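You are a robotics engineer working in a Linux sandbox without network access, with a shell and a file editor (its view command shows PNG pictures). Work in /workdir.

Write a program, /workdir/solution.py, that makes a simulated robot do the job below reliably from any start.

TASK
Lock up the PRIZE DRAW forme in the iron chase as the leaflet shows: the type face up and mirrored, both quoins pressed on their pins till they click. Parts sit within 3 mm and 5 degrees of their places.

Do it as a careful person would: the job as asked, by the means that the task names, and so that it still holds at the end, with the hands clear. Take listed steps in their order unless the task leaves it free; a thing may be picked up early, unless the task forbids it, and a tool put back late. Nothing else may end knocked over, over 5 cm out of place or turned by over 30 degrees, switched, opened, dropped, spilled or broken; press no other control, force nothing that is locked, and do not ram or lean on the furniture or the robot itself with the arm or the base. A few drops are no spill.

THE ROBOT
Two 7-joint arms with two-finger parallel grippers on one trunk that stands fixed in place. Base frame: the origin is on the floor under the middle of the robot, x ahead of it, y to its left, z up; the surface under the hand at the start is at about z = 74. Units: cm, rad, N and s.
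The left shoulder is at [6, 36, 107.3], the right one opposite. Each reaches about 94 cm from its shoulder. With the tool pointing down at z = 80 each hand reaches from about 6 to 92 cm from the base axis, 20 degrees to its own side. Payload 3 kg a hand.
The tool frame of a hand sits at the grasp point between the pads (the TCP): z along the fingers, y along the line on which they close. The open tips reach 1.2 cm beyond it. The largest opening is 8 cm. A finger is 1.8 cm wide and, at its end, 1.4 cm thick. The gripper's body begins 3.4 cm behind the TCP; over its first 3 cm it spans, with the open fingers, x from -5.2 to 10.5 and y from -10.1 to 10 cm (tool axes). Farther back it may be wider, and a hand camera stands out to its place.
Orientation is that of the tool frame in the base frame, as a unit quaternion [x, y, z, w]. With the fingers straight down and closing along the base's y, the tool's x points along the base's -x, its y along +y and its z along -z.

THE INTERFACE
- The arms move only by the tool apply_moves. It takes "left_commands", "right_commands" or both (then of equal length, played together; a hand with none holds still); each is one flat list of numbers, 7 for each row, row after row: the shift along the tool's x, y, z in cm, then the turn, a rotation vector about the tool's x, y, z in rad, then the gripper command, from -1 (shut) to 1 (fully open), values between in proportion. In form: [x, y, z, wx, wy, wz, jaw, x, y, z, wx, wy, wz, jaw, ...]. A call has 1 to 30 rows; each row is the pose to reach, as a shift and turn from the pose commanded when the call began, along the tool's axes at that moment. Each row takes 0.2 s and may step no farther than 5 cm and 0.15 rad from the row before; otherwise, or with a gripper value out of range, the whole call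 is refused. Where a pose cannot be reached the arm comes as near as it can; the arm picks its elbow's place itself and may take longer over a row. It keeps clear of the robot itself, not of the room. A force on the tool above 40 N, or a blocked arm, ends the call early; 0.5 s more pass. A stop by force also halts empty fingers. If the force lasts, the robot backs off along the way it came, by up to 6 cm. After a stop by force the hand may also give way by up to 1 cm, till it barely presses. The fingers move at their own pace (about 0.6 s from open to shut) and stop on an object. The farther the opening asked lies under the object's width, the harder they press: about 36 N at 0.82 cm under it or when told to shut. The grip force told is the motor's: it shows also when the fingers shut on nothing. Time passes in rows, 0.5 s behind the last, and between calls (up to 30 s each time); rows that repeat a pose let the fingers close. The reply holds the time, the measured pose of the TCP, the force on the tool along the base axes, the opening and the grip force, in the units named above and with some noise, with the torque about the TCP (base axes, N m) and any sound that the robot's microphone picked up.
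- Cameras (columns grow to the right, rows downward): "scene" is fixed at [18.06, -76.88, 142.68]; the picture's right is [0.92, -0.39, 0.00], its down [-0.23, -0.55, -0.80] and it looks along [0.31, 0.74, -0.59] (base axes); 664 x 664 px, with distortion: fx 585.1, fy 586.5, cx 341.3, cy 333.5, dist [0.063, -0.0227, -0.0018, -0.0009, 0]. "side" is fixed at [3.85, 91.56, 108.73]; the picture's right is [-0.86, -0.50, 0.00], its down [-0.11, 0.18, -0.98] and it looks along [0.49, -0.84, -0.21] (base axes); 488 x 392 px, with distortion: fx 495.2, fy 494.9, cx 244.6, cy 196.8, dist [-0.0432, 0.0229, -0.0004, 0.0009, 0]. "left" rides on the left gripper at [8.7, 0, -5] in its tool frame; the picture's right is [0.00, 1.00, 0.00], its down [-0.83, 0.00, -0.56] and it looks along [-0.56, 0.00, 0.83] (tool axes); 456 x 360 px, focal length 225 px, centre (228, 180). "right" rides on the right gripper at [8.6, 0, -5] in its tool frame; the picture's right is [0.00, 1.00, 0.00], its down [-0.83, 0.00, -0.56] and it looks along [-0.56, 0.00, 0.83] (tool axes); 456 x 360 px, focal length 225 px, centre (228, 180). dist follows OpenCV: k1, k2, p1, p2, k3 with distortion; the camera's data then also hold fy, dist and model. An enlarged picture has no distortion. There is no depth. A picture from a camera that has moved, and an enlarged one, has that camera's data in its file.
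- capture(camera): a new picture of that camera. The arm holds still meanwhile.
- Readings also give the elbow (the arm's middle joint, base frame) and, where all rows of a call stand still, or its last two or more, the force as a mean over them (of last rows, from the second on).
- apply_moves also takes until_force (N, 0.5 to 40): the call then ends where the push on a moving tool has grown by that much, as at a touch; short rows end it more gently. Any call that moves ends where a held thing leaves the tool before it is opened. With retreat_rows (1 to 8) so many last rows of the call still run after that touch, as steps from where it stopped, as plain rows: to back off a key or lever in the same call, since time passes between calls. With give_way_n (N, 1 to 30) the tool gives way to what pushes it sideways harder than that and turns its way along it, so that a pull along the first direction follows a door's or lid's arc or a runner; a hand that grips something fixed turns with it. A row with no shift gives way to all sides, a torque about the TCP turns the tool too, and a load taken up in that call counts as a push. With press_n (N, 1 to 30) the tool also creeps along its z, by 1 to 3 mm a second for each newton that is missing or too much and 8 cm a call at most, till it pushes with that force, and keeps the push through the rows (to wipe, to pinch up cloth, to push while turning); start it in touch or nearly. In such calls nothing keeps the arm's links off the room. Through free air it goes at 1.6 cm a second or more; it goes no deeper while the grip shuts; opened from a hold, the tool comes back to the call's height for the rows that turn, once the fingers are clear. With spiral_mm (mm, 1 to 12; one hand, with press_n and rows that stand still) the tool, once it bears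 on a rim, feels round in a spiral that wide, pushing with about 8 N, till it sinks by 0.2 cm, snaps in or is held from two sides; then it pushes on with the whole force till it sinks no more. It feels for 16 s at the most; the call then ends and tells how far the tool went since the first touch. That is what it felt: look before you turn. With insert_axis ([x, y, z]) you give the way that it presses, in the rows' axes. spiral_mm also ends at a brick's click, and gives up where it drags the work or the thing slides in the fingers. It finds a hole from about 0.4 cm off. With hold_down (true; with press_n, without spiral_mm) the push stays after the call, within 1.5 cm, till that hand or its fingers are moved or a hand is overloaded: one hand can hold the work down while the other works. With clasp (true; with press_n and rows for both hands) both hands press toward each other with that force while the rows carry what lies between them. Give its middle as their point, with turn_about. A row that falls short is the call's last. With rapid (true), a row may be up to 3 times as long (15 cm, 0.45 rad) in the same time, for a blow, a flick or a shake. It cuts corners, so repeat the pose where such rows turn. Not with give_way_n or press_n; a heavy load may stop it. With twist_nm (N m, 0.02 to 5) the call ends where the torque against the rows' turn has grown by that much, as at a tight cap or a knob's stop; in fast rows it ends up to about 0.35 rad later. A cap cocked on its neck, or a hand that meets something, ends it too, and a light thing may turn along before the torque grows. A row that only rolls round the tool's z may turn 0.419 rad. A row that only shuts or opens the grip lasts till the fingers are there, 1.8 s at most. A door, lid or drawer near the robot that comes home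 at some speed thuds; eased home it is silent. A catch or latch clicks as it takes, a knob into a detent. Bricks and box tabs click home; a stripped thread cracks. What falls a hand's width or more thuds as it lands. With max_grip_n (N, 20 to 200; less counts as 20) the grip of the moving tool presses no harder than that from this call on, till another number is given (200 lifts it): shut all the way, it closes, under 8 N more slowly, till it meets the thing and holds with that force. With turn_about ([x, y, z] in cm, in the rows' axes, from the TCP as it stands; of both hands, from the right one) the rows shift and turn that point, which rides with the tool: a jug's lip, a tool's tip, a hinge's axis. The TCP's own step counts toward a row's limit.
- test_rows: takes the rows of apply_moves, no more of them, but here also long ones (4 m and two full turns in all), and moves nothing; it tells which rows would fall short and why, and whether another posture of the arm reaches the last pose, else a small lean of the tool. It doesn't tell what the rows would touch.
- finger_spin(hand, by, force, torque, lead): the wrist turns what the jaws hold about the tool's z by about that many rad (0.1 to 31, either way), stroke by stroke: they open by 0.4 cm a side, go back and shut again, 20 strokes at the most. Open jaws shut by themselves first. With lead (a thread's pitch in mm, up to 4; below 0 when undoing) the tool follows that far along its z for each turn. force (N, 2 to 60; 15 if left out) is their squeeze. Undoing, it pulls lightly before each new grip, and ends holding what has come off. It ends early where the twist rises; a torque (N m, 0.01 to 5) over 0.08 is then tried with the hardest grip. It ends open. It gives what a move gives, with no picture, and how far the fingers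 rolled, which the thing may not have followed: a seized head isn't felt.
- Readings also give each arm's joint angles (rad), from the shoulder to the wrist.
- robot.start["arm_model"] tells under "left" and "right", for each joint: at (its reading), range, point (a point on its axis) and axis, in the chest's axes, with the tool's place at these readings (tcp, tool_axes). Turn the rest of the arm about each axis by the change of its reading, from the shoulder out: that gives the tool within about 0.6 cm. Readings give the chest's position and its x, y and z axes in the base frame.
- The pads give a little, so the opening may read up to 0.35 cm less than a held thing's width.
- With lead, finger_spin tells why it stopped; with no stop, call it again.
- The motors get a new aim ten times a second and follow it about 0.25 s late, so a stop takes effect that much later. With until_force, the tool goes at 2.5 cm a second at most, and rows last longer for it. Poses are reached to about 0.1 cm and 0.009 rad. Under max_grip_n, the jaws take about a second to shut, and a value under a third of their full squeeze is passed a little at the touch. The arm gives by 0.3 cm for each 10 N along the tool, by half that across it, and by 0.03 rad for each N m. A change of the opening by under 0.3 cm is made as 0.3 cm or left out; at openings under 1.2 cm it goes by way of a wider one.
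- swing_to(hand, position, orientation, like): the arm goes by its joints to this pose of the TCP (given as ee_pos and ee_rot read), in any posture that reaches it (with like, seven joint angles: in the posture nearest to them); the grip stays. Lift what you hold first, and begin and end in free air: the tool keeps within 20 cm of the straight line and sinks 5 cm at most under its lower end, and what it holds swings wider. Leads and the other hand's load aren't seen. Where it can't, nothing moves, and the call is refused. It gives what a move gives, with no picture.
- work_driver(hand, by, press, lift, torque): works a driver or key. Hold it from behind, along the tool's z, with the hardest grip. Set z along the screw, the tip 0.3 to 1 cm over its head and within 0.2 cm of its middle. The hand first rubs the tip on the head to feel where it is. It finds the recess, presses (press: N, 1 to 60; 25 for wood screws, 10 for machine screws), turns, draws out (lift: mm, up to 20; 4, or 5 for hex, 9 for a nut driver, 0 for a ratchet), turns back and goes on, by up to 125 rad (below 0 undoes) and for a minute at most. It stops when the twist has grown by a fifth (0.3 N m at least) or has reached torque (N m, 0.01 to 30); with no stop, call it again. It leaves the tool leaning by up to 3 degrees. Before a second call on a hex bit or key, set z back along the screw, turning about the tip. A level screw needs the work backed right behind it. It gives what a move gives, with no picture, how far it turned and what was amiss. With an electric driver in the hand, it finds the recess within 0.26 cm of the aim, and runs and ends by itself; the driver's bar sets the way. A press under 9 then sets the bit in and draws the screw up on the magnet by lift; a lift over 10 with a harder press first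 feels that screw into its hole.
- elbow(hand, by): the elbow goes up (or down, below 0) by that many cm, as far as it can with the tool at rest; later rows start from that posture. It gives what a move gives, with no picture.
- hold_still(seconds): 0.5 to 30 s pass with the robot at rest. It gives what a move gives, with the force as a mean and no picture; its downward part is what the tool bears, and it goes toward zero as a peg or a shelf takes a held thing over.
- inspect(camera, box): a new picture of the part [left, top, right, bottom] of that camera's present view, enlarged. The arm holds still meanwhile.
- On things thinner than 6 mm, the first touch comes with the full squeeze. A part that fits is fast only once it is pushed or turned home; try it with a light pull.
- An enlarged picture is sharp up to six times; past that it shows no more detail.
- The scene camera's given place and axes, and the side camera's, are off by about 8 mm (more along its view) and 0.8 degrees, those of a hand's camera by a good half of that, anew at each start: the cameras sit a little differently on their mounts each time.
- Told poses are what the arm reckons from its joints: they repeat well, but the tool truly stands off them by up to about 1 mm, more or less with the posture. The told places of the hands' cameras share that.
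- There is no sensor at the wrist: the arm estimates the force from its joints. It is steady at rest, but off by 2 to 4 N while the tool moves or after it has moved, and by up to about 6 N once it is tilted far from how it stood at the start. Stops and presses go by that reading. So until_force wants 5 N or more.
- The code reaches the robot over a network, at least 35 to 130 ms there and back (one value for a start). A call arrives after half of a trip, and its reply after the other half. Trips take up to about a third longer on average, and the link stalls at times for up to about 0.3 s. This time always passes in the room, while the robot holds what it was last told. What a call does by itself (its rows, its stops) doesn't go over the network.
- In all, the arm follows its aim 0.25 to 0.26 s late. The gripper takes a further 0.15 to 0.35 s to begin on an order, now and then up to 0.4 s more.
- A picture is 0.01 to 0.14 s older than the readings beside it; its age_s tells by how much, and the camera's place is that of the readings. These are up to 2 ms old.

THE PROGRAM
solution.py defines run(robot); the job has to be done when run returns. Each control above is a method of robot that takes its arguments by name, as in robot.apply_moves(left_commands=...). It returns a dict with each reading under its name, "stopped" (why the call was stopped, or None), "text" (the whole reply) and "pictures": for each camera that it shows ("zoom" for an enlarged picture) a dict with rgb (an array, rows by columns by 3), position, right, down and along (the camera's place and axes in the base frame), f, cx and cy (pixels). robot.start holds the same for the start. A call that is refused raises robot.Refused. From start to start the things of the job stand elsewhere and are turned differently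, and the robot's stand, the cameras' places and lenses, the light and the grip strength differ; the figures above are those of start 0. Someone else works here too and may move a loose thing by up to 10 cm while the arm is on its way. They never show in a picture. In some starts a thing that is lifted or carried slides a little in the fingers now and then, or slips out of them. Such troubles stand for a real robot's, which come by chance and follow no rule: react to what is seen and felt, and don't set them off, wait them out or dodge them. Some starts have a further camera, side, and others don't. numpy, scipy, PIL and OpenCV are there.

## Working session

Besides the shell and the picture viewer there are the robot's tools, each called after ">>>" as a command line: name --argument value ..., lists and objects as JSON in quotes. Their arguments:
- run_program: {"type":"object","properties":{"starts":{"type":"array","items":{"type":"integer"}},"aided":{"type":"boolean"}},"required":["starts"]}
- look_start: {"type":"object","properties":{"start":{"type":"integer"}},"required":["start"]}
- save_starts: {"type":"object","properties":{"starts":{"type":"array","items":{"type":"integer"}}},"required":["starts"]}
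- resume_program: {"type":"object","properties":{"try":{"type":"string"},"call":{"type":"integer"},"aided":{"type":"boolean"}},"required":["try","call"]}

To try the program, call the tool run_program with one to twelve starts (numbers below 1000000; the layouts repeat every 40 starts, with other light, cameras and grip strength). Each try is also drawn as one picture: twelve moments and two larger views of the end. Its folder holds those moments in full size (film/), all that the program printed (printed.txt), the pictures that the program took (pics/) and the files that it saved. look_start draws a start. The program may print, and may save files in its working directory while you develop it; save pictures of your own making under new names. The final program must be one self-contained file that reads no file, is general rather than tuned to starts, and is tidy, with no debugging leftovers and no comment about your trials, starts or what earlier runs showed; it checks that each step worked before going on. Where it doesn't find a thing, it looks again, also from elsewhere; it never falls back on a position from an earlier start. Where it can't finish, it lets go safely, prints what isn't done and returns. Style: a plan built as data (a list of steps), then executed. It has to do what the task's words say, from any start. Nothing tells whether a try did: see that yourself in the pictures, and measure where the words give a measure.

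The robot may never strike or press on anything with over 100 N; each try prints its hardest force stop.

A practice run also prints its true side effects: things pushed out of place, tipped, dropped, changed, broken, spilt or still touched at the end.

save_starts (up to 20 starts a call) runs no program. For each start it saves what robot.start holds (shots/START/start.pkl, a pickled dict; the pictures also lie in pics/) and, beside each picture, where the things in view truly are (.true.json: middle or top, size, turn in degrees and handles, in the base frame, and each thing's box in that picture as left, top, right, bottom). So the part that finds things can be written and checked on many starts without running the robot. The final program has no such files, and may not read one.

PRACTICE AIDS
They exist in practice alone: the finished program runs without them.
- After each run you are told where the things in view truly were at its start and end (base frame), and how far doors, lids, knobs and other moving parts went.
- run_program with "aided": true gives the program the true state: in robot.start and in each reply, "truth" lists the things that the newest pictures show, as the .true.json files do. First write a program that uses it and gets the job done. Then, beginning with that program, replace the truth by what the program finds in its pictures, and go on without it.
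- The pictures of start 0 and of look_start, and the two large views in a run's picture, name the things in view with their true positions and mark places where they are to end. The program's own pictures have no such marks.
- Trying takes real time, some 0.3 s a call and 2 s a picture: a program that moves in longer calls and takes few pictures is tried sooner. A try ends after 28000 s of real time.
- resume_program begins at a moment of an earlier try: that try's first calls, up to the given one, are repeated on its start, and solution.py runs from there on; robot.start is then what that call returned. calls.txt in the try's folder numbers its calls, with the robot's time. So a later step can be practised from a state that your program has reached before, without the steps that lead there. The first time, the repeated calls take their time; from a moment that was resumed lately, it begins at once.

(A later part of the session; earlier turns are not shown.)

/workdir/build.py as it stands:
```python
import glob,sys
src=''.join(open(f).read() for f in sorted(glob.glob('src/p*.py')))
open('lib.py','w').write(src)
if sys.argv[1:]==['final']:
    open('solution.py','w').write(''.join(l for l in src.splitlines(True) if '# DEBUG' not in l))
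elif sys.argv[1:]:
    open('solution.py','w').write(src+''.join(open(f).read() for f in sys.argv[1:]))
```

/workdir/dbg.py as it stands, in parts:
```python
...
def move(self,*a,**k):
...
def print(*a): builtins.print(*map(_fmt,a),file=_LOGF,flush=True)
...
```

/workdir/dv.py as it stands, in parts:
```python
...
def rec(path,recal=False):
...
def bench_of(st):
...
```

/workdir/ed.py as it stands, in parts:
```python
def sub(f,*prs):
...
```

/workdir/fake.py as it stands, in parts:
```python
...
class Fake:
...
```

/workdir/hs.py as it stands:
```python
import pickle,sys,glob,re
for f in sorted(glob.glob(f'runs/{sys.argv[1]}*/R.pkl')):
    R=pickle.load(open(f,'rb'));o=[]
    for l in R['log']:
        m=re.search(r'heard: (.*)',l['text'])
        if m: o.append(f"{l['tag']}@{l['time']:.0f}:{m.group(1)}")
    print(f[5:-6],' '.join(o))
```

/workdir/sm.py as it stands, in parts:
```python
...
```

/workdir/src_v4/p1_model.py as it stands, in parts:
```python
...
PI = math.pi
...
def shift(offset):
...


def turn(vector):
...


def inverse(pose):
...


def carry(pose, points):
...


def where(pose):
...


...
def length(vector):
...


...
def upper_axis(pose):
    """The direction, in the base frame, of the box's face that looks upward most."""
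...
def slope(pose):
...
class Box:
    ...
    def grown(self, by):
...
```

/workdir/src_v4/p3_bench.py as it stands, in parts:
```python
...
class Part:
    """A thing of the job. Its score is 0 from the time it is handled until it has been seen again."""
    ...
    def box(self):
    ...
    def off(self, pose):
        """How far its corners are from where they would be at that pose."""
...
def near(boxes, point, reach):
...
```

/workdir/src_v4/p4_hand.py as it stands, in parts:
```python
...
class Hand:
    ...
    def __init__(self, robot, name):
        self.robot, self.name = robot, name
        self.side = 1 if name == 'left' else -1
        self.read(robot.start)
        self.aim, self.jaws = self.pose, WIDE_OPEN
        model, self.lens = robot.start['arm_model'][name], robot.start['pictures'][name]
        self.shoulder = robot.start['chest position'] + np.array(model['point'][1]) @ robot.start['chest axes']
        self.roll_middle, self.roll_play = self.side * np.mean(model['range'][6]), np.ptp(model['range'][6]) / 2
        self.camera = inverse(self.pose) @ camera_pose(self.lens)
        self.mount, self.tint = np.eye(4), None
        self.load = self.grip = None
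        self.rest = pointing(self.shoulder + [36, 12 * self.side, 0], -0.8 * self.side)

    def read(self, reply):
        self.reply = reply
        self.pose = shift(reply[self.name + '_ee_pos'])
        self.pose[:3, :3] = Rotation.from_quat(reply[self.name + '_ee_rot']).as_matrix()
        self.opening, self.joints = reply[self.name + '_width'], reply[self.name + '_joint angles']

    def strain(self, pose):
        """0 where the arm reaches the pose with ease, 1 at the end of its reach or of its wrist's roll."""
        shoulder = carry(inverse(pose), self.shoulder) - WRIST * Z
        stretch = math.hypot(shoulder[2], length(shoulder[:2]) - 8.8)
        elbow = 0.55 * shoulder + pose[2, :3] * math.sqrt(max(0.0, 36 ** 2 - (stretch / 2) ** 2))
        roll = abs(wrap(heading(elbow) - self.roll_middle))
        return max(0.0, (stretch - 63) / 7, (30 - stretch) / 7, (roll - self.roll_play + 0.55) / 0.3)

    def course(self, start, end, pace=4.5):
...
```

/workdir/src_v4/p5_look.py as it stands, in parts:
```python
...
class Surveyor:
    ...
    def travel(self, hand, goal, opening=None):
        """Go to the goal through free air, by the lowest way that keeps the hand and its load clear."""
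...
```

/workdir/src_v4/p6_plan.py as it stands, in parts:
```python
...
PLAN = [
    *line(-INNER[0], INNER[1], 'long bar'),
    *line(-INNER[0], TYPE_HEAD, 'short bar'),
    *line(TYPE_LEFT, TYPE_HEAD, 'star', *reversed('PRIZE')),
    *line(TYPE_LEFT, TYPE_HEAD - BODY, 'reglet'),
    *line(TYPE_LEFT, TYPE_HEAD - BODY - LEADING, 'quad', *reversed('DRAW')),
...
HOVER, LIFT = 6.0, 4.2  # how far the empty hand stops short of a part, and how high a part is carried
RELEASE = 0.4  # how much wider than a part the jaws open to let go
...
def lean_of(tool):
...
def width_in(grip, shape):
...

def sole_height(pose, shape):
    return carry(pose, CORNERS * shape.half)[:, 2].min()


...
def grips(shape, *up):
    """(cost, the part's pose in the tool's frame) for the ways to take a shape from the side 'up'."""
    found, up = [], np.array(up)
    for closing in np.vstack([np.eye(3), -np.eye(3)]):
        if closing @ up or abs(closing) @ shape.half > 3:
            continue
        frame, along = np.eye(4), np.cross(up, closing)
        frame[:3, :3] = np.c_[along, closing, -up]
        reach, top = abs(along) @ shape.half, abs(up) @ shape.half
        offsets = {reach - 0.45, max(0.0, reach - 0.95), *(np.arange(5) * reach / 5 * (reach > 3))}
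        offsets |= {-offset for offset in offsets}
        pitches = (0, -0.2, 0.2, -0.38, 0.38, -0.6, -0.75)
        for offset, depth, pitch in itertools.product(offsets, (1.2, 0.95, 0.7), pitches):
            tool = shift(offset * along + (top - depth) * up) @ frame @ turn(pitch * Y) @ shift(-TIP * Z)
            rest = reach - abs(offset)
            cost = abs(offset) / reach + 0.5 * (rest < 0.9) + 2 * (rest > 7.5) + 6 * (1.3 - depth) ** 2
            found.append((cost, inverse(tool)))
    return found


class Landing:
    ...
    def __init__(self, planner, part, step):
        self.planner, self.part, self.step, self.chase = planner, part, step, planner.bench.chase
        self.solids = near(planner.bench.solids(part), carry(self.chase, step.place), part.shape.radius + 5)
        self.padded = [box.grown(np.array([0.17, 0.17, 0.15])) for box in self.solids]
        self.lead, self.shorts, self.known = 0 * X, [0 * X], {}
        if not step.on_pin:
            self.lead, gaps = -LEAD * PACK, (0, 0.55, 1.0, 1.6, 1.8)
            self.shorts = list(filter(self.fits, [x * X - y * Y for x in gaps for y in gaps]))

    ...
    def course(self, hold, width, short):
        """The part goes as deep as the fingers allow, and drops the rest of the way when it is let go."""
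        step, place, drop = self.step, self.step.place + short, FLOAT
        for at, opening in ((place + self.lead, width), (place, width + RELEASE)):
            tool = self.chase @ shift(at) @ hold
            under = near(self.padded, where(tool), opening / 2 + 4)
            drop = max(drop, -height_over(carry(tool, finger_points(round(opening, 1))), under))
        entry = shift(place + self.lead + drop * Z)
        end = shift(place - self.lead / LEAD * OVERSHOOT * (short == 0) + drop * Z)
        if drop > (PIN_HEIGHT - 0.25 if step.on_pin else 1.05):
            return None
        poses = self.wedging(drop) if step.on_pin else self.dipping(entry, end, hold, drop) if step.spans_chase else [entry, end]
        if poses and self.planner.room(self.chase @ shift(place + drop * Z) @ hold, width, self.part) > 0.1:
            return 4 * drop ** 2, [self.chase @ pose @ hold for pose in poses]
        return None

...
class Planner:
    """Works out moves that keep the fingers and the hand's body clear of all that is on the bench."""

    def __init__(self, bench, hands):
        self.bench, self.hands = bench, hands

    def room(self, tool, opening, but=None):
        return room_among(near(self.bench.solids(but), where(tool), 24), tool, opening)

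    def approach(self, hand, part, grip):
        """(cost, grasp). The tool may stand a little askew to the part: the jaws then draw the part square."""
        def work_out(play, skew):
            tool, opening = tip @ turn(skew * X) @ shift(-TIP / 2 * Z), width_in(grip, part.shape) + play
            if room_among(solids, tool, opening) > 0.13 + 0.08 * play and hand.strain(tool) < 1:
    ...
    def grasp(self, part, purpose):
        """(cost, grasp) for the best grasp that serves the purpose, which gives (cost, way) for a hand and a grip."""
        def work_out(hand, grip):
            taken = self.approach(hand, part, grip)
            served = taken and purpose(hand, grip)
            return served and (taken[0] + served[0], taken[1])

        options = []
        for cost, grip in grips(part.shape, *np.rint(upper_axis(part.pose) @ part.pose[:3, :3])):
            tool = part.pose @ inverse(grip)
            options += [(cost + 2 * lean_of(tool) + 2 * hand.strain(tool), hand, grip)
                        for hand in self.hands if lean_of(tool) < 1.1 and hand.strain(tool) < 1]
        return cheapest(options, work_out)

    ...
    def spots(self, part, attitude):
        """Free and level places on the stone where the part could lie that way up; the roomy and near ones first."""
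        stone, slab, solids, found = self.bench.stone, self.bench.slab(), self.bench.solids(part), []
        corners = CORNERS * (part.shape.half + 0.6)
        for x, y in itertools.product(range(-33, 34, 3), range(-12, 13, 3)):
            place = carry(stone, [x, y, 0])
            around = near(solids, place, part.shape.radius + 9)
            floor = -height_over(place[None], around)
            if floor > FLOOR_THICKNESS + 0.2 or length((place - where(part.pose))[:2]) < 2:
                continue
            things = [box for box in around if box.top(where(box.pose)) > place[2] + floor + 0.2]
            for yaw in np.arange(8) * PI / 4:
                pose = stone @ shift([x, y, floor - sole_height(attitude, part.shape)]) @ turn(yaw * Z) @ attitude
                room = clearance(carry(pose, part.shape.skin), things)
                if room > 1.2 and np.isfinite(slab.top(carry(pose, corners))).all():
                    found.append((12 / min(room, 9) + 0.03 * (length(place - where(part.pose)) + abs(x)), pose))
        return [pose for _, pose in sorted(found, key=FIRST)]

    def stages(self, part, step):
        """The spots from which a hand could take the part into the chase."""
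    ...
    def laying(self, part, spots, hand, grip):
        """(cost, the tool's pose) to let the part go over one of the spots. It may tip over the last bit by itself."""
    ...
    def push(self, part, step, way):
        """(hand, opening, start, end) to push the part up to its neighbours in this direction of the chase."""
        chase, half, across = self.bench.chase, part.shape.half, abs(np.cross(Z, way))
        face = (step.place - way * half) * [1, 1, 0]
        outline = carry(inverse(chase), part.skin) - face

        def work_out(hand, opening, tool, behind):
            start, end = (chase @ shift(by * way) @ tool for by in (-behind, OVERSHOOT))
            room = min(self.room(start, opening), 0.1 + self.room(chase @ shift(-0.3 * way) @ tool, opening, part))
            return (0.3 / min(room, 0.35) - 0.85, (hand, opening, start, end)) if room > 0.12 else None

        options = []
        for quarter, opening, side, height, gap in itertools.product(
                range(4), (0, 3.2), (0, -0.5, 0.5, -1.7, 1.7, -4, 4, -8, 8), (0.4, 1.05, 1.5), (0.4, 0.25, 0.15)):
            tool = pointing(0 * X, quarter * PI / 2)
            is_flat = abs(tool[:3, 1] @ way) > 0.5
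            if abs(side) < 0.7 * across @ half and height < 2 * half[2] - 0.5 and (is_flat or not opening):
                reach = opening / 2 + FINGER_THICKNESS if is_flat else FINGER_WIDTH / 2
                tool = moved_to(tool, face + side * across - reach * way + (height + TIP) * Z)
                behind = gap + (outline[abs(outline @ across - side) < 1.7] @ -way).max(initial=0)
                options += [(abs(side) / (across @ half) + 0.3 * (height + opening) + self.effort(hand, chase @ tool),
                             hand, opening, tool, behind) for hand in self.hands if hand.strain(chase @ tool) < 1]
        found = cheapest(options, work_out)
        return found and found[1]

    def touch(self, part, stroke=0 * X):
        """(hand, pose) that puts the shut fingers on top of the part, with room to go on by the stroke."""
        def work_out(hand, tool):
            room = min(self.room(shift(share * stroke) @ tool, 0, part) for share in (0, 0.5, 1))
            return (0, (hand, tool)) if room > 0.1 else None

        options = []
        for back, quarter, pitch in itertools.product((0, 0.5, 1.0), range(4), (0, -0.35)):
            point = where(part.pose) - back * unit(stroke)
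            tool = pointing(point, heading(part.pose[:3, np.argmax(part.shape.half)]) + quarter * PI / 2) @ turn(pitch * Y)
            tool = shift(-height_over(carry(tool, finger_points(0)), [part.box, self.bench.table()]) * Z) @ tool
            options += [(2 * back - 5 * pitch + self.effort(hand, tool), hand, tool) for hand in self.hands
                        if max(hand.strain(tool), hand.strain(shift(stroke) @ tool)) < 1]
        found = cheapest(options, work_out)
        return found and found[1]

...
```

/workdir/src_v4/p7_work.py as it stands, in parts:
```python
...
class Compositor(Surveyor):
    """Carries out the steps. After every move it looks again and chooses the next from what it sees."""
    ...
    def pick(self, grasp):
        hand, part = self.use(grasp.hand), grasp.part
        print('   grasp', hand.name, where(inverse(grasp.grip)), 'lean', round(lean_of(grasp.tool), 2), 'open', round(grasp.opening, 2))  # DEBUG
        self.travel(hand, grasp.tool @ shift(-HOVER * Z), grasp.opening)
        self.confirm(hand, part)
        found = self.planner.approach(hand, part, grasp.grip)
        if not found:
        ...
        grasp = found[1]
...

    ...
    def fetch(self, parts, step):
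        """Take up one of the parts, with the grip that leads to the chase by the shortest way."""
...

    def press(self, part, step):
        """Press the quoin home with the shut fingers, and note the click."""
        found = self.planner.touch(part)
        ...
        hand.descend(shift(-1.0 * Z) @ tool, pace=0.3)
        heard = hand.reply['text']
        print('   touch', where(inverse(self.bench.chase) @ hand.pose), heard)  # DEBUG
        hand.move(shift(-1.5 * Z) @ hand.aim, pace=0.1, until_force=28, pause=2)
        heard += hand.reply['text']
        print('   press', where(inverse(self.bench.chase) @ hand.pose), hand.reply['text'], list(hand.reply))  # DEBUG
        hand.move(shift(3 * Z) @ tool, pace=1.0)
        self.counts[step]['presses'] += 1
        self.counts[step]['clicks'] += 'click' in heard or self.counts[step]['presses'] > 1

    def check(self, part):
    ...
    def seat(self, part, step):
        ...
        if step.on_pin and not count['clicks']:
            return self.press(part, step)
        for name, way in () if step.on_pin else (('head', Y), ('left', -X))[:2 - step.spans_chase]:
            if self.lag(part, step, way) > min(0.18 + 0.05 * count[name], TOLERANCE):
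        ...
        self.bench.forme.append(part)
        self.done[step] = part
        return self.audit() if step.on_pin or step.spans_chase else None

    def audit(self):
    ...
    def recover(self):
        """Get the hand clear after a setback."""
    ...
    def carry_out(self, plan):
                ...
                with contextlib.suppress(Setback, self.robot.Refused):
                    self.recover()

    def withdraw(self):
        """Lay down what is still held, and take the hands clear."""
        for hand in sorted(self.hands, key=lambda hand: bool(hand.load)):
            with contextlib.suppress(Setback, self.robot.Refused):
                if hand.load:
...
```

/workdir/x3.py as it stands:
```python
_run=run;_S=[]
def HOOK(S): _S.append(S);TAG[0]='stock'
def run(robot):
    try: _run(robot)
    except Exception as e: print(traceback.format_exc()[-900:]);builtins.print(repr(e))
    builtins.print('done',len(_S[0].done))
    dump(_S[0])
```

```bash
cd /workdir && cat t_flip.py ed.py; cat > t2.py <<'E'
from dv import *
from fake import Fake
s=2
V,B,R=rec(f'015_start{s}');S=Compositor(Fake(s));B=S.bench=S.planner.bench=bench_of(R['snap']['16']);P=S.planner
p=Part('I',B.stone@shift([-28,0,.9])@turn(PI/2*Y));B.loose.append(p);B.forme=B.forme[:5]
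sp=P.stages(p,PLAN[5]);print(len(sp))
h=S.hands[1]
for c,g in grips(p.shape,*np.rint(upper_axis(p.pose)@p.pose[:3,:3])):
    t=p.pose@inverse(g)
    if width_in(g,p.shape)>5 and lean_of(t)>.3 and abs(where(inverse(g))[0])>.0:
        a=P.approach(h,p,g);l=P.laying(p,sp,h,g)
        if l: print(where(inverse(g)),inverse(g)[:3,2].round(2),inverse(g)[:3,0].round(2),'strain %.1f'%h.strain(t),bool(a),l and (round(l[0],2),round(lean_of(l[1]),2),round(slope(l[1]@g),2)))
E
python t2.py
```

```text
from dv import *
from fake import Fake
B0=pickle.load(open('v/B5.pkl','rb'));S=Compositor(Fake(5));B=S.bench;P=S.planner
B.chase,B.stone,B.leaflet=B0.chase,B0.stone,B0.leaflet;B.stone[2,3]=B.chase[2,3]-.4
for k,ax in((16,X),(17,Y),(5,Y)):
  st=PLAN[k];B.forme=[Part(q.kind,B.chase@shift(q.place)) for q in PLAN[:k]]
  for yaw in (0,1.57,3.14,4.7):
    p=Part(st.kind,shift([59,27,77])@turn(yaw*Z)@turn(ax*PI/2));B.settle(p);B.loose=[p]
    sp=P.stages(p,st);out=Counter()
    for c,g in grips(p.shape,*np.rint(upper_axis(p.pose)@p.pose[:3,:3])):
        h=S.hands[1];t=p.pose@inverse(g)
        if width_in(g,p.shape)>3 and h.strain(t)<1:
            a=P.approach(h,p,g);l=a and P.laying(p,sp,h,g)
            if l: out[round(lean_of(t),2),round(slope(l[1]@g),2)]+=1
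    print(st.kind,yaw,len(sp),dict(out))
def sub(f,*prs):
    import glob
    f=glob.glob(f'src/{f}*')[0] if len(f)==2 else f
    s=open(f).read()
    for a,b in prs:
        assert s.count(a)==1,(f,a,s.count(a))
        s=s.replace(a,b)
    open(f,'w').write(s)
120
[-0.814 -0.     1.155] [ 0.93 -0.   -0.37] [ 0.37 -0.    0.93] strain 2.4 False (4.13, 0.84, 0.35)
[-0.69  -0.     1.388] [ 0.83 -0.   -0.56] [ 0.56 -0.    0.83] strain 2.5 False (2.94, 0.77, 0.2)
[-0.578 -0.     1.528] [ 0.73 -0.   -0.68] [ 0.68 -0.    0.73] strain 2.3 False (1.64, 0.82, 0.0)
[-1.064 -0.     1.155] [ 0.93 -0.   -0.37] [ 0.37 -0.    0.93] strain 2.4 False (4.13, 0.84, 0.35)
[-0.94  -0.     1.388] [ 0.83 -0.   -0.56] [ 0.56 -0.    0.83] strain 2.5 False (2.94, 0.77, 0.2)
[-0.828 -0.     1.528] [ 0.73 -0.   -0.68] [ 0.68 -0.    0.73] strain 2.3 False (1.64, 0.82, 0.0)
[-1.314 -0.     1.155] [ 0.93 -0.   -0.37] [ 0.37 -0.    0.93] strain 2.4 False (4.13, 0.84, 0.35)
[-1.19  -0.     1.388] [ 0.83 -0.   -0.56] [ 0.56 -0.    0.83] strain 2.5 False (2.94, 0.77, 0.2)
[-1.078 -0.     1.528] [ 0.73 -0.   -0.68] [ 0.68 -0.    0.73] strain 2.3 False (1.64, 0.82, 0.0)
[-0.814 -0.     0.655] [ 0.93 -0.   -0.37] [ 0.37 -0.    0.93] strain 2.4 False (4.13, 0.84, 0.35)
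[-0.69  -0.     0.888] [ 0.83 -0.   -0.56] [ 0.56 -0.    0.83] strain 2.6 False (2.94, 0.77, 0.2)
[-0.578 -0.     1.028] [ 0.73 -0.   -0.68] [ 0.68 -0.    0.73] strain 2.3 False (1.64, 0.82, 0.0)
[-1.064 -0.     0.655] [ 0.93 -0.   -0.37] [ 0.37 -0.    0.93] strain 2.4 False (4.13, 0.84, 0.35)
[-0.94  -0.     0.888] [ 0.83 -0.   -0.56] [ 0.56 -0.    0.83] strain 2.6 False (2.94, 0.77, 0.2)
[-0.828 -0.     1.028] [ 0.73 -0.   -0.68] [ 0.68 -0.    0.73] strain 2.3 False (1.64, 0.82, 0.0)
[-1.314 -0.     0.655] [ 0.93 -0.   -0.37] [ 0.37 -0.    0.93] strain 2.4 False (4.13, 0.84, 0.35)
[-1.19  -0.     0.888] [ 0.83 -0.   -0.56] [ 0.56 -0.    0.83] strain 2.6 False (2.94, 0.77, 0.2)
[-1.078 -0.     1.028] [ 0.73 -0.   -0.68] [ 0.68 -0.    0.73] strain 2.3 False (1.64, 0.82, 0.0)
[-0.814 -0.     0.445] [ 0.93 -0.   -0.37] [ 0.37 -0.    0.93] strain 2.4 False (4.13, 0.84, 0.35)
[-0.69  -0.     0.678] [ 0.83 -0.   -0.56] [ 0.56 -0.    0.83] strain 2.6 False (2.94, 0.77, 0.2)
[-0.578 -0.     0.818] [ 0.73 -0.   -0.68] [ 0.68 -0.    0.73] strain 2.3 False (1.64, 0.82, 0.0)
[-1.064 -0.     0.445] [ 0.93 -0.   -0.37] [ 0.37 -0.    0.93] strain 2.4 False (4.13, 0.84, 0.35)
[-0.94  -0.     0.678] [ 0.83 -0.   -0.56] [ 0.56 -0.    0.83] strain 2.6 False (2.94, 0.77, 0.2)
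[-0.828 -0.     0.818] [ 0.73 -0.   -0.68] [ 0.68 -0.    0.73] strain 2.3 False (1.64, 0.82, 0.0)
[-1.314 -0.     0.445] [ 0.93 -0.   -0.37] [ 0.37 -0.    0.93] strain 2.4 False (4.13, 0.84, 0.35)
[-1.19  -0.     0.678] [ 0.83 -0.   -0.56] [ 0.56 -0.    0.83] strain 2.6 False (2.94, 0.77, 0.2)
[-1.078 -0.     0.818] [ 0.73 -0.   -0.68] [ 0.68 -0.    0.73] strain 2.3 False (1.64, 0.82, 0.0)
[-0.814 -0.    -0.265] [ 0.93 -0.   -0.37] [ 0.37 -0.    0.93] strain 2.3 False (5.13, 0.64, 0.55)
[-0.69  -0.    -0.032] [ 0.83 -0.   -0.56] [ 0.56 -0.    0.83] strain 2.6 False (3.69, 0.62, 0.35)
[-0.578 -0.     0.108] [ 0.73 -0.   -0.68] [ 0.68 -0.    0.73] strain 2.3 False (3.39, 0.47, 0.35)
[-1.064 -0.    -0.265] [ 0.93 -0.   -0.37] [ 0.37 -0.    0.93] strain 2.3 False (4.63, 0.74, 0.45)
[-0.94  -0.    -0.032] [ 0.83 -0.   -0.56] [ 0.56 -0.    0.83] strain 2.6 False (3.69, 0.62, 0.35)
[-0.828 -0.     0.108] [ 0.73 -0.   -0.68] [ 0.68 -0.    0.73] strain 2.3 False (2.64, 0.62, 0.2)
[-1.314 -0.    -0.265] [ 0.93 -0.   -0.37] [ 0.37 -0.    0.93] strain 2.3 False (4.13, 0.84, 0.35)
[-1.19  -0.    -0.032] [ 0.83 -0.   -0.56] [ 0.56 -0.    0.83] strain 2.6 False (3.69, 0.62, 0.35)
[-1.078 -0.     0.108] [ 0.73 -0.   -0.68] [ 0.68 -0.    0.73] strain 2.3 False (2.64, 0.62, 0.2)
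[-0.814 -0.     0.235] [ 0.93 -0.   -0.37] [ 0.37 -0.    0.93] strain 2.4 False (4.13, 0.84, 0.35)
[-0.69  -0.     0.468] [ 0.83 -0.   -0.56] [ 0.56 -0.    0.83] strain 2.6 False (2.94, 0.77, 0.2)
[-0.578 -0.     0.608] [ 0.73 -0.   -0.68] [ 0.68 -0.    0.73] strain 2.3 False (1.64, 0.82, 0.0)
[-1.064 -0.     0.235] [ 0.93 -0.   -0.37] [ 0.37 -0.    0.93] strain 2.4 False (4.13, 0.84, 0.35)
[-0.94  -0.     0.468] [ 0.83 -0.   -0.56] [ 0.56 -0.    0.83] strain 2.6 False (2.94, 0.77, 0.2)
[-0.828 -0.     0.608] [ 0.73 -0.   -0.68] [ 0.68 -0.    0.73] strain 2.3 False (1.64, 0.82, 0.0)
[-1.314 -0.     0.235] [ 0.93 -0.   -0.37] [ 0.37 -0.    0.93] strain 2.4 False (4.13, 0.84, 0.35)
[-1.19  -0.     0.468] [ 0.83 -0.   -0.56] [ 0.56 -0.    0.83] strain 2.6 False (2.94, 0.77, 0.2)
[-1.078 -0.     0.608] [ 0.73 -0.   -0.68] [ 0.68 -0.    0.73] strain 2.3 False (1.64, 0.82, 0.0)
```

```bash
cd /workdir && cat > e.py <<'E'
from ed import sub
sub('p4',
("""        self.side = 1 if name == 'left' else -1
""","""        self.side = 1 if name == 'left' else -1
        self.clicks = 0
"""),
("""reply[self.name + '_joint angles']

    def strain""","""reply[self.name + '_joint angles']
        self.clicks += any(sound in str(reply.get('heard')) for sound in ('snap', 'click'))

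    def strain"""),
('''        """0 where the arm reaches the pose with ease, 1 at the end of its reach or of its wrist's roll."""
''','''        """0 where the arm reaches the pose with ease, 1 near the end of its reach or of its wrist's roll.

        A loaded hand may go a little farther, so that what was planned stays possible if the part sits a bit off.
        """
'''),
("""        return max(0.0, (stretch - 63) / 7, (30 - stretch) / 7, (roll - self.roll_play + 0.55) / 0.3)
""","""        strain = max(0.0, (stretch - 63) / 7, (30 - stretch) / 7, (roll - self.roll_play + 0.55) / 0.3)
        return strain * (0.88 if self.load else 1.0)
"""))
sub('p6',
("(0, -0.2, 0.2, -0.38, 0.38, -0.6, -0.75)","(0, -0.2, 0.2, -0.38, 0.38, 0.6, 0.75)"),
("range(4), (0, -0.35)):","range(4), (0, 0.35, -0.35)):"),
("2 * back - 5 * pitch + self","2 * back + 5 * abs(pitch) + self"),
("""        self.padded = [box.grown(np.array([0.17, 0.17, 0.15])) for box in self.solids]
""",""),
("""        for at, opening in ((place + self.lead, width), (place, width + RELEASE)):
            tool = self.chase @ shift(at) @ hold
            under = near(self.padded, where(tool), opening / 2 + 4)
""","""        pad = np.array([-0.1, -0.1, 0.15] if step.on_pin else [0.17, 0.17, 0.15])
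        for at, opening in ((place + self.lead, width), (place, width + RELEASE)):
            tool = self.chase @ shift(at) @ hold
            under = [box.grown(pad) for box in near(self.solids, where(tool), opening / 2 + 4)]
"""),
("""        self.bench, self.hands = bench, hands
""","""        self.bench, self.hands = bench, hands
        self.tried = Counter()
"""),
("""            options += [(cost + 2 * lean_of(tool) + 2 * hand.strain(tool), hand, grip)
""","""            options += [(cost + 2 * lean_of(tool) + 2 * hand.strain(tool) + self.tried[manner(hand, grip)], hand, grip)
"""),
("""def sole_height(""",'''def manner(hand, grip):
    """The same for grips that differ only a little."""
    return hand, *np.rint(inverse(grip)).flat


def sole_height('''),
("""        outline = carry(inverse(chase), part.skin) - face
""","""        outline, breadth = carry(inverse(chase), part.skin) - face, across @ half
        lags = [(outline[outline @ across * side > 0.5 * breadth] @ -way).max(initial=0) for side in (-1, 1)]
        hindmost = 0.6 * (lags[1] - lags[0]) / max(0.4, *lags)
"""),
("""            if abs(side) < 0.7 * across @ half and height < 2 * half[2] - 0.5 and (is_flat or not opening):
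""","""            astray = abs(side / breadth - hindmost)
            if abs(side) < 0.7 * breadth and astray < 0.6 and height < 2 * half[2] - 0.5 and (is_flat or not opening):
"""),
("(abs(side) / (across @ half) + 0.3 * (height + opening)","(4 * astray + 0.3 * (height + opening)"),
("""                pose = stone @ shift([x, y, floor - sole_height(attitude, part.shape)]) @ turn(yaw * Z) @ attitude
""","""                pose = shift(place + (floor - sole_height(attitude, part.shape)) * Z) @ turn(yaw * Z) @ attitude
"""),
("""                    found.append((12 / min(room, 9) + 0.03 * (length(place - where(part.pose)) + abs(x)), pose))
""","""                    way = length(place - where(part.pose)) + abs(x)
                    found.append((12 / min(room, 9) + 0.03 * way + 2 * self.tried[lie(pose)], pose))
"""),
("""def sole_height(""",'''def lie(pose):
    """The same for poses that are turned nearly alike."""
    return tuple(np.rint(pose[:3, :3]).flat)


def sole_height('''),
("return hand, *np.rint(inverse(grip)).flat","return hand, lie(grip), *np.rint(where(grip))"),
('''    """Works out moves that keep the fingers and the hand's body clear of all that is on the bench."""
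''','''    """Works out moves that keep the fingers and the hand's body clear of all that is on the bench.

    What has been tried in the present step costs more the next time, so that no failure is repeated for ever.
    """
'''))
sub('p7',
("""        self.travel(hand, grasp.tool @ shift(-HOVER * Z), grasp.opening)
""","""        self.planner.tried[manner(hand, grasp.grip)] += 0.7
        self.planner.tried[lie(part.pose)] += 0.7
        self.travel(hand, grasp.tool @ shift(-HOVER * Z), grasp.opening)
"""),
("""        heard = hand.reply['text']
        print('   touch', where(inverse(self.bench.chase) @ hand.pose), heard)  # DEBUG
        hand.move(shift(-1.5 * Z) @ hand.aim, pace=0.1, until_force=28, pause=2)
        heard += hand.reply['text']
        print('   press', where(inverse(self.bench.chase) @ hand.pose), hand.reply['text'], list(hand.reply))  # DEBUG
        hand.move(shift(3 * Z) @ tool, pace=1.0)
        self.counts[step]['presses'] += 1
        self.counts[step]['clicks'] += 'click' in heard or self.counts[step]['presses'] > 1
""","""        print('   touch', where(inverse(self.bench.chase) @ hand.pose))  # DEBUG
        hand.move(shift(-2.0 * Z) @ hand.aim, pace=0.1, until_force=force, pause=2)
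        print('   press', where(inverse(self.bench.chase) @ hand.pose), hand.reply.get('heard'))  # DEBUG
        hand.move(shift(3 * Z) @ tool, pace=1.0)
"""),
('''    def press(self, part, step):
        """Press the quoin home with the shut fingers, and note the click."""''','''    def press(self, part, force):
        """Press a quoin home with the shut fingers."""'''),
("""            return self.press(part, step)
""","""            count['presses'] += 1
            force = (None, 28, 33, 36)[count['presses'] % 4]
            return self.press(part, force) if force else self.fetch([part], step)
"""),
("""                    self.recover()

""","""                    self.recover()
            for hand in self.hands:
                self.counts[step]['clicks'] += hand.clicks
                hand.clicks = 0

"""),
("""        self.done[step] = part
""","""        self.done[step] = part
        self.planner.tried.clear()
"""))
E
python e.py && python build.py dbg.py x3.py && (python smoke.py & python t_flip.py | sed 's/np.float64//g'; wait)
```

```text
long quoin 0 120 {(0.6, 0.55): 8, (0.75, 0.45): 2, (0.75, 0.35): 8, (0.6, 0.45): 2}
long quoin 1.57 120 {(0.6, 0.55): 8, (0.75, 0.45): 2, (0.6, 0.45): 2, (0.2, 0.55): 14, (0.38, 0.35): 13, (0.38, 0.55): 1, (0.38, 0.45): 1}
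long quoin 3.14 120 {(0.6, 0.55): 8, (0.75, 0.45): 2, (0.75, 0.35): 8, (0.6, 0.45): 2, (0.2, 0.55): 14, (0.38, 0.35): 13, (0.38, 0.55): 1, (0.38, 0.45): 1}
long quoin 4.7 120 {(0.6, 0.55): 8, (0.75, 0.45): 2, (0.75, 0.35): 8, (0.6, 0.45): 2, (0.2, 0.55): 14, (0.38, 0.35): 13, (0.38, 0.55): 1, (0.38, 0.45): 1}
short quoin 0 120 {(0.6, 0.55): 8, (0.75, 0.45): 2, (0.6, 0.45): 2, (0.2, 0.55): 14, (0.38, 0.35): 13, (0.38, 0.55): 1, (0.38, 0.45): 1}
short quoin 1.57 120 {(0.6, 0.55): 8, (0.75, 0.45): 2, (0.75, 0.35): 8, (0.6, 0.45): 2, (0.2, 0.55): 14, (0.38, 0.35): 13, (0.38, 0.55): 1, (0.38, 0.45): 1}
short quoin 3.14 120 {(0.6, 0.55): 8, (0.75, 0.45): 2, (0.75, 0.35): 8, (0.6, 0.45): 2, (0.2, 0.55): 14, (0.38, 0.35): 13, (0.38, 0.55): 1, (0.38, 0.45): 1}
short quoin 4.7 120 {(0.6, 0.55): 8, (0.75, 0.45): 2, (0.75, 0.35): 8, (0.6, 0.45): 2}
I 0 120 {(0.6, 0.55): 7, (0.75, 0.45): 2, (0.6, 0.45): 3, (0.2, 0.55): 14, (0.38, 0.35): 13, (0.38, 0.55): 1, (0.38, 0.45): 1}
I 1.57 120 {(0.6, 0.55): 7, (0.75, 0.45): 2, (0.75, 0.35): 8, (0.6, 0.45): 3, (0.2, 0.55): 14, (0.38, 0.35): 13, (0.38, 0.55): 1, (0.38, 0.45): 1}
I 3.14 120 {(0.6, 0.55): 7, (0.75, 0.45): 2, (0.75, 0.35): 8, (0.6, 0.45): 3, (0.2, 0.55): 14, (0.38, 0.35): 13, (0.38, 0.55): 1, (0.38, 0.45): 1}
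I 4.7 120 {(0.6, 0.55): 7, (0.75, 0.45): 2, (0.75, 0.35): 8, (0.6, 0.45): 3}
done 16
```

```bash
cd /workdir && cat smoke.py; grep -n "^16" log.txt; tail -25 log.txt | cut -c1-150
```

```text
"run solution.py's logic against a stand-in robot with stubbed vision"
import sys,os,pickle,numpy as np,importlib.util,time
from fake import Fake as F0
spec=importlib.util.spec_from_file_location('sol','solution.py');M=importlib.util.module_from_spec(spec);sys.modules['sol']=M;spec.loader.exec_module(M)
class Fake(F0):
    hold={'left':0,'right':0}
    def apply_moves(s,**k):
        r=super().apply_moves(**k)
        for h in s.T: r.update({h+'_joint angles':s.start[h+'_joint angles'],h+'_elbow':s.start[h+'_elbow'],h+'_ft_force':[0,0,0],h+'_gripper_force':0,h+'_width':max(s.w[h],s.hold[h])})
        r['text']='click';return r
    def elbow(s,**k): return s.apply_moves()
    swing_to=hold_still=elbow
R=Fake(5);B0=pickle.load(open('v/B5.pkl','rb'))
def stock(S):
    B=S.bench;B.chase,B.stone,B.leaflet=B0.chase,B0.stone,B0.leaflet;B.stone[2,3]=B.chase[2,3]-.4
    B.loose=[M.Part(p.kind,p.pose,p.score) for p in B0.loose];S.use(S.hands[0])
    for p in B.loose:
        a={'reglet':M.X,'short bar':M.Y,'E':M.Y,'star':2*M.Y,'long quoin':M.X}.get(p.kind)
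        if a is not None and 'flip' in sys.argv: p.pose=M.levelled(p.pose)@M.turn(a*np.pi/2);B.settle(p)
M.Surveyor.take_stock=stock
_fit=M.fit
def fit(shape,pose,*a,**k): _fit(shape,pose,*a,**k);return .9,pose
M.fit=fit
_so=M.Hand.shuts_on
def so(h,w): R.hold[h.name]=w;return _so(h,w)
M.Hand.shuts_on=so
M.dump=lambda S:0
M.run(R)
223:16 long quoin t 474.0 pic 62
   touch [0 -7.45 2.27]
   press [0 -7.45 0.27] None
   chase 0.9 [0 0 0] 0
   seen 0.9 0
   lag [0 -0]
   touch [0 -7.45 2.27]
   press [0 -7.45 0.27] None
   chase 0.9 [0 0 0] 0
   seen 0.9 0
   lag [0 -0]
   grasp right [0 0.45 1.45] lean 0.38 open 6.09
   hover 0.9 [0 0 0] 0
   rival 0.7
   width 0
   lay right [44.28 -20.18 76.49] 0 0.38
   in hand 0.9 0.9 [0 0 0] [0]
   seen 0.9 0
   grasp right [0 0 1.53] lean 0 open 3.5
   hover 0.9 [0 0 0] 0
   rival 0.7
   width 0
Giving up: the long quoin does not go into its place.
   lay right [44.28 -23.18 76.49] 0 0
   in hand 0.9 0.9 [0 0 0] [0]
Not in place: long quoin, short quoin.
```

```bash
cd /workdir && sed -i "s/r\['text'\]='click';/r['heard']='snap' if k.get('until_force',0)>20 else None;/" smoke.py && timeout 500 python smoke.py flip
```

```text
done 18
```

>>> run_program --starts '[1,3,7,10,11,12,13,14,15,16]'

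```text
start 1: the program ran to its end; ended at 1171 s after 546 calls; force stops 0; side effects: none; picture: runs/016_start1/film.png
truly, at the start (base frame, cm): letter p block middle [65.2, 19.1, 76.4], turned -179.0 degrees; letter r block middle [44.4, 23.9, 76.4], turned 4.0 degrees; letter i block middle [34.9, 14.3, 76.1], turned -72.0 degrees; letter z block middle [51.4, 44.2, 76.0], turned -58.0 degrees; letter e block middle [41.3, 41.1, 76.4], turned 180.0 degrees; star ornament middle [56.1, 29.7, 76.4], turned -176.0 degrees; letter d block middle [57.1, 22.1, 76.4], turned 104.0 degrees; letter r block middle [47.3, 36.6, 76.4], turned 100.0 degrees; letter a block middle [34.6, 40.0, 76.0], turned 92.0 degrees; letter w block middle [67.6, 31.7, 76.1], turned -45.0 degrees; metal quad middle [67.5, 41.9, 75.7], turned -87.0 degrees; long furniture bar middle [53.2, -15.5, 76.0], turned 0.0 degrees; long furniture bar middle [53.2, -20.3, 76.0], turned 0.0 degrees; thin reglet middle [55.7, -24.9, 76.0], turned 0.0 degrees; short furniture bar middle [61.6, -30.8, 76.0], turned 100.0 degrees; short furniture bar middle [39.1, -33.8, 76.0], turned 176.0 degrees
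truly, at the end (base frame, cm): letter p block middle [54.2, -2.3, 76.8], turned -90.0 degrees; letter r block middle [54.2, 0.9, 76.8], turned -90.0 degrees; letter i block middle [54.2, 3.4, 76.8], turned -90.0 degrees; letter z block middle [54.2, 5.8, 76.8], turned -90.0 degrees; letter e block middle [54.2, 8.6, 76.8], turned -90.0 degrees; star ornament middle [54.2, 11.9, 76.8], turned -90.0 degrees; letter d block middle [47.8, -2.1, 76.8], turned -90.0 degrees; letter r block middle [47.8, 1.3, 76.8], turned -90.0 degrees; letter a block middle [47.8, 4.8, 76.8], turned -90.0 degrees; letter w block middle [47.8, 9.1, 76.8], turned -90.0 degrees; metal quad middle [47.9, 12.8, 76.4], turned -90.0 degrees; long furniture bar middle [44.4, 4.0, 76.4], turned 90.0 degrees; long furniture bar middle [57.6, 4.1, 76.4], turned 90.0 degrees; thin reglet middle [51.0, 5.0, 76.4], turned 90.0 degrees; short furniture bar middle [51.0, 15.0, 76.4], turned 90.0 degrees; short furniture bar middle [51.0, -4.9, 76.4], turned -90.0 degrees
done 18

start 3: the simulator could not run this start; take another

start 7: the simulator could not run this start; take another

start 10: the simulator could not run this start; take another

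start 11: the program ran to its end; ended at 1107 s after 506 calls; force stops 0; side effects: none; picture: runs/016_start11/film.png
truly, at the start (base frame, cm): letter p block middle [67.6, 29.7, 76.1], turned 68.0 degrees; letter r block middle [56.2, 35.3, 76.4], turned -137.0 degrees; letter i block middle [63.2, 45.8, 74.9], turned 160.0 degrees; letter z block middle [55.4, 42.2, 76.4], turned -130.0 degrees; letter e block middle [34.6, 17.5, 76.0], turned -140.0 degrees; star ornament middle [56.0, 23.3, 76.4], turned 44.0 degrees; letter d block middle [46.2, 34.7, 76.4], turned 0.0 degrees; letter r block middle [39.3, 35.0, 76.4], turned -47.0 degrees; letter a block middle [48.1, 44.2, 75.9], turned -92.0 degrees; letter w block middle [46.8, 22.5, 76.4], turned 80.0 degrees; metal quad middle [63.1, 24.5, 76.0], turned -90.0 degrees; long furniture bar middle [37.2, -7.0, 76.0], turned -93.0 degrees; long furniture bar middle [56.3, -20.2, 76.0], turned 9.0 degrees; thin reglet middle [54.3, -13.9, 76.0], turned 179.0 degrees; short furniture bar middle [57.8, -33.8, 76.0], turned -2.0 degrees; short furniture bar middle [40.2, -30.0, 76.0], turned -77.0 degrees
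truly, at the end (base frame, cm): letter p block middle [54.2, -2.3, 76.8], turned -90.0 degrees; letter r block middle [54.2, 0.9, 76.8], turned -90.0 degrees; letter i block middle [54.2, 3.4, 76.8], turned 90.0 degrees; letter z block middle [54.2, 5.8, 76.8], turned -90.0 degrees; letter e block middle [54.2, 8.6, 76.8], turned -90.0 degrees; star ornament middle [54.2, 11.9, 76.8], turned -90.0 degrees; letter d block middle [47.8, -2.1, 76.8], turned -90.0 degrees; letter r block middle [47.8, 1.3, 76.8], turned -90.0 degrees; letter a block middle [47.8, 4.8, 76.8], turned -90.0 degrees; letter w block middle [47.8, 9.1, 76.8], turned -90.0 degrees; metal quad middle [47.8, 12.8, 76.4], turned 90.0 degrees; long furniture bar middle [44.4, 4.0, 76.4], turned -90.0 degrees; long furniture bar middle [57.6, 4.0, 76.4], turned 90.0 degrees; thin reglet middle [51.0, 5.0, 76.4], turned 90.0 degrees; short furniture bar middle [51.0, 15.0, 76.4], turned -90.0 degrees; short furniture bar middle [51.0, -4.9, 76.4], turned 90.0 degrees
done 18

start 12: the program ran to its end; ended at 1686 s after 752 calls; force stops 0; side effects: none; picture: runs/016_start12/film.png
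truly, at the start (base frame, cm): letter p block middle [78.8, 35.4, 76.4], turned 99.0 degrees; letter r block middle [56.1, 33.2, 76.4], turned 92.0 degrees; letter i block middle [47.8, 34.9, 74.9], turned -177.0 degrees; letter z block middle [66.9, 39.1, 76.4], turned -79.0 degrees; letter e block middle [50.8, 17.4, 76.4], turned 83.0 degrees; star ornament middle [79.6, 25.6, 76.4], turned -165.0 degrees; letter d block middle [62.5, 31.5, 76.4], turned -90.0 degrees; letter r block middle [78.2, 43.8, 76.1], turned 54.0 degrees; letter a block middle [59.2, 38.7, 76.4], turned 93.0 degrees; letter w block middle [70.3, 31.5, 76.4], turned -90.0 degrees; metal quad middle [51.2, 23.6, 76.0], turned 119.0 degrees; long furniture bar middle [68.2, -15.5, 76.0], turned 0.0 degrees; long furniture bar middle [68.2, -20.3, 76.0], turned 0.0 degrees; thin reglet middle [70.7, -24.9, 76.0], turned 0.0 degrees; short furniture bar middle [84.0, -32.6, 75.0], turned -6.0 degrees; short furniture bar middle [55.1, -36.4, 74.8], turned 91.0 degrees
truly, at the end (base frame, cm): letter p block middle [69.2, -2.3, 76.8], turned -90.0 degrees; letter r block middle [62.8, 1.3, 76.8], turned -90.0 degrees; letter i block middle [69.2, 3.4, 76.8], turned -90.0 degrees; letter z block middle [69.2, 5.8, 76.8], turned -90.0 degrees; letter e block middle [69.2, 8.6, 76.8], turned -90.0 degrees; star ornament middle [69.2, 11.9, 76.8], turned -90.0 degrees; letter d block middle [62.8, -2.1, 76.8], turned -90.0 degrees; letter r block middle [69.2, 0.9, 76.8], turned -90.0 degrees; letter a block middle [62.8, 4.8, 76.8], turned -90.0 degrees; letter w block middle [62.8, 9.1, 76.8], turned -90.0 degrees; metal quad middle [62.8, 12.8, 76.4], turned 90.0 degrees; long furniture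 bar middle [68.2, -15.5, 76.0], turned 0.0 degrees; long furniture bar middle [72.5, 4.1, 76.4], turned 90.0 degrees; thin reglet middle [66.0, 5.0, 76.4], turned 90.0 degrees; short furniture bar middle [87.7, -27.9, 75.0], turned -9.0 degrees; short furniture bar middle [66.0, 15.0, 76.4], turned 90.0 degrees
done 14

start 13: the program ran to its end; ended at 1062 s after 503 calls; force stops 0; side effects: none; picture: runs/016_start13/film.png
truly, at the start (base frame, cm): letter p block middle [63.4, 21.4, 76.4], turned 87.0 degrees; letter r block middle [77.2, 29.1, 76.4], turned 88.0 degrees; letter i block middle [63.1, 38.9, 76.4], turned -163.0 degrees; letter z block middle [68.5, 43.8, 76.1], turned 154.0 degrees; letter e block middle [56.4, 32.1, 76.4], turned 77.0 degrees; star ornament middle [70.3, 24.5, 76.4], turned -90.0 degrees; letter d block middle [64.0, 27.6, 76.4], turned -5.0 degrees; letter r block middle [79.3, 40.8, 76.4], turned -67.0 degrees; letter a block middle [49.9, 37.1, 76.1], turned 91.0 degrees; letter w block middle [70.3, 31.5, 76.4], turned -90.0 degrees; metal quad middle [56.4, 25.1, 76.0], turned -29.0 degrees; long furniture bar middle [68.2, -15.5, 76.0], turned 0.0 degrees; long furniture bar middle [68.2, -20.3, 76.0], turned 0.0 degrees; thin reglet middle [72.1, -27.2, 76.0], turned -164.0 degrees; short furniture bar middle [76.8, -36.3, 75.5], turned 77.0 degrees; short furniture bar middle [56.0, -35.4, 75.9], turned 52.0 degrees
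truly, at the end (base frame, cm): letter p block middle [69.2, -2.3, 76.8], turned -90.0 degrees; letter r block middle [62.8, 1.3, 76.8], turned -90.0 degrees; letter i block middle [69.2, 3.4, 76.8], turned 90.0 degrees; letter z block middle [69.2, 5.8, 76.8], turned -90.0 degrees; letter e block middle [69.2, 8.6, 76.8], turned -90.0 degrees; star ornament middle [69.2, 11.9, 76.8], turned -90.0 degrees; letter d block middle [62.8, -2.1, 76.8], turned -90.0 degrees; letter r block middle [69.2, 0.9, 76.8], turned -90.0 degrees; letter a block middle [62.8, 4.8, 76.8], turned -90.0 degrees; letter w block middle [62.8, 9.1, 76.8], turned -90.0 degrees; metal quad middle [62.8, 12.8, 76.4], turned -90.0 degrees; long furniture bar middle [72.6, 4.1, 76.4], turned 90.0 degrees; long furniture bar middle [59.4, 4.1, 76.4], turned 90.0 degrees; thin reglet middle [66.0, 5.0, 76.4], turned -90.0 degrees; short furniture bar middle [66.0, -4.9, 76.4], turned -90.0 degrees; short furniture bar middle [66.0, 15.0, 76.4], turned 90.0 degrees
done 18

start 14: the program ran to its end; ended at 6452 s after 2844 calls; force stops 0; side effects: none; picture: runs/016_start14/film.png
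truly, at the start (base frame, cm): letter p block middle [76.6, 46.7, 76.4], turned -120.0 degrees; letter r block middle [43.1, 28.4, 75.6], turned -12.0 degrees; letter i block middle [53.8, 35.9, 76.4], turned -55.0 degrees; letter z block middle [71.7, 32.6, 76.4], turned -91.0 degrees; letter e block middle [46.0, 42.6, 76.4], turned 85.0 degrees; star ornament middle [65.3, 34.5, 76.4], turned -90.0 degrees; letter d block middle [57.5, 41.5, 76.4], turned -90.0 degrees; letter r block middle [74.5, 54.5, 75.8], turned 100.0 degrees; letter a block middle [49.7, 48.5, 76.4], turned -90.0 degrees; letter w block middle [58.2, 52.4, 76.4], turned 172.0 degrees; metal quad middle [43.1, 18.5, 75.1], turned 0.0 degrees; long furniture bar middle [63.2, -5.5, 76.0], turned 0.0 degrees; long furniture bar middle [63.2, -10.3, 76.0], turned 0.0 degrees; thin reglet middle [65.7, -14.9, 76.0], turned 0.0 degrees; short furniture bar middle [71.5, -20.6, 76.0], turned -91.0 degrees; short furniture bar middle [51.6, -24.0, 76.0], turned 29.0 degrees
truly, at the end (base frame, cm): letter p block middle [64.2, 7.8, 76.8], turned -90.0 degrees; letter r block middle [57.8, 11.4, 76.8], turned -90.0 degrees; letter i block middle [64.2, 13.5, 76.8], turned -90.0 degrees; letter z block middle [64.2, 15.9, 76.8], turned -90.0 degrees; letter e block middle [64.2, 18.7, 76.8], turned -90.0 degrees; star ornament middle [64.2, 22.0, 76.8], turned -90.0 degrees; letter d block middle [57.8, 8.0, 76.8], turned -90.0 degrees; letter r block middle [64.2, 11.0, 76.8], turned -90.0 degrees; letter a block middle [57.8, 14.9, 76.8], turned -90.0 degrees; letter w block middle [57.8, 19.3, 76.8], turned -90.0 degrees; metal quad middle [57.9, 22.9, 76.4], turned 90.0 degrees; long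 furniture bar middle [67.6, 14.2, 76.4], turned 90.0 degrees; long furniture bar middle [54.4, 14.2, 76.4], turned 90.0 degrees; thin reglet middle [61.0, 15.1, 76.4], turned -90.0 degrees; short furniture bar middle [61.0, 5.1, 76.4], turned 90.0 degrees; short furniture bar middle [61.0, 25.1, 76.4], turned 90.0 degrees
done 18

start 15: the simulator could not run this start; take another

start 16: the simulator could not run this start; take another
```

```bash
cd /workdir; python sm.py 016 1100; python hs.py 016
```

```text
016_start1 stock:rec(Z 0.748 True) rec(short quoin 0.919 False) | 0@132:gr py | 1@209:gr py px | 5@359:gr px | 8@476:gr py px | 9@536:gl drag | 11@616:gr py px | 12@687:gl drag px | 13@764:gl drag px | 14@832:gl <held thing left tool; commanded pose is now meas> rec(short bar 0.924 True) gl py | 16@965:gl press | 17@1015:gl lay gl <held thing left tool; commanded pose is now meas> rec(short quoin 0.938 True) gr press <The forme is locked up.>
016_start10 stock:
016_start11 stock:rec(A 0.782 True) rec(I 0.618 False) rec(P 0.859 True) rec(short quoin 0.939 True) | 0@188:gr py | 1@240:gr px | 5@382:gl lay gr px | 8@545:gr py | 9@596:gl drag | 10@656:gl px | 11@705:gl py | 12@766:gl py | 13@813:gl py px | 14@872:gr drag | 15@927:gl py | 16@983:gl press | 17@1036:gl press <The forme is locked up.>
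016_start12 stock:rec(short quoin 0.952 True) rec(R 0.845 True) rec(I 0.34 False) rec(quad 0.24 False) rec(long bar 0.339 False) rec(quad 0.218 True) rec(I 0.183 False) rec(quad 0.218 True) | 0@279:gr py | 1@354:gr py px | 3@451:gl py | 5@533:rec(I 0.35 False) rec(I 0.15 True) rec(long bar 0.318 False) rec(I 0.14 True) rec(long bar 0.282 True) rec(long bar 0.173 True) rec(long bar 0.235 True) rec(I 0.554 False) gl lay <a pose was out of reach> lay gl px | 7@989:gl px | 8@1045:gr py px py | 9@1113:gl drag | 11@1195:gl py | 12@1252:gl py | 13@1296:gl py px | 14@1357:drag <short bar is not where it was put> rec(short bar 0.942 False) drag drag drag drag drag drag drag drag drag <short bar is not where it was put> rec(short bar 0.94 False) drag <short bar is not where it was put> rec(short bar 0.944 False) drag drag drag drag drag drag <short bar does not go into its place.>
016_start13 stock:rec(Z 0.749 True) | 0@122:gr py | 1@177:gr px | 4@298:gl py | 5@352:gl px | 8@476:gr px | 9@521:gl drag px | 11@613:gl py px | 12@684:gl py px | 13@750:gl py px | 14@809:gr <short bar is not where it was> rec(short bar 0.897 True) gr drag | 15@886:gr py | 16@936:gl press | 17@990:gr press <The forme is locked up.>
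016_start14 stock:rec(short quoin 0.883 True) rec(R 0.762 True) rec(R 0.784 False) rec(long bar 0.364 False) rec(long bar 0.329 True) rec(long bar 0.324 True) rec(long bar 0.306 False) rec(quad 0.262 True) | 0@280:gl py | 1@340:gl px | 4@445:gl px | 5@481:gl px | 7@558:gl px | 8@596:gl py | 9@642:rec(long bar 0.276 False) rec(quad 0.23 True) rec(quad 0.154 False) rec(quad 0.225 True) rec(quad 0.178 True) rec(quad 0.261 True) rec(quad 0.321 True) rec(quad 0.174 True) rec(long bar 0.332 True) rec(long bar 0.287 True) rec(long bar 0.296 True) rec(long bar 0.319 True) rec(long bar 0.265 False) rec(long bar 0.265 True) rec(long bar 0.299 True) rec(quad 0.507 False) gl lay <a pose was out of reach> lay gl px | 10@1153:gl px | 11@1206:gl py px | 12@1263:gr lay gl py px | 13@1394:gl py px | 14@1457:gr drag | 15@1510:rec(long bar 0.186 True) rec(long bar 0.162 False) rec(long bar 0.157 True) rec(long bar 0.232 True) rec(long bar 0.262 True) rec(long bar 0.187 False) rec(long bar 0.296 True) rec(long bar 0.293 True) rec(long bar 0.305 False) rec(long bar 0.32 True) rec(long bar 0.309 True) rec(long bar 0.
016_start15 stock: | 0@67:gl <long bar cannot go in as it is held> lay
016_start16 stock:
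016_start3 stock:rec(long quoin 0.609 False) | 0@125:
016_start7 stock:
016_start1 16@1009:snap 17@1154:snap
016_start11 16@1028:snap 17@1092:snap
016_start12 
016_start13 16@983:snap 17@1048:snap
016_start14 16@6367:snap 17@6438:snap
```

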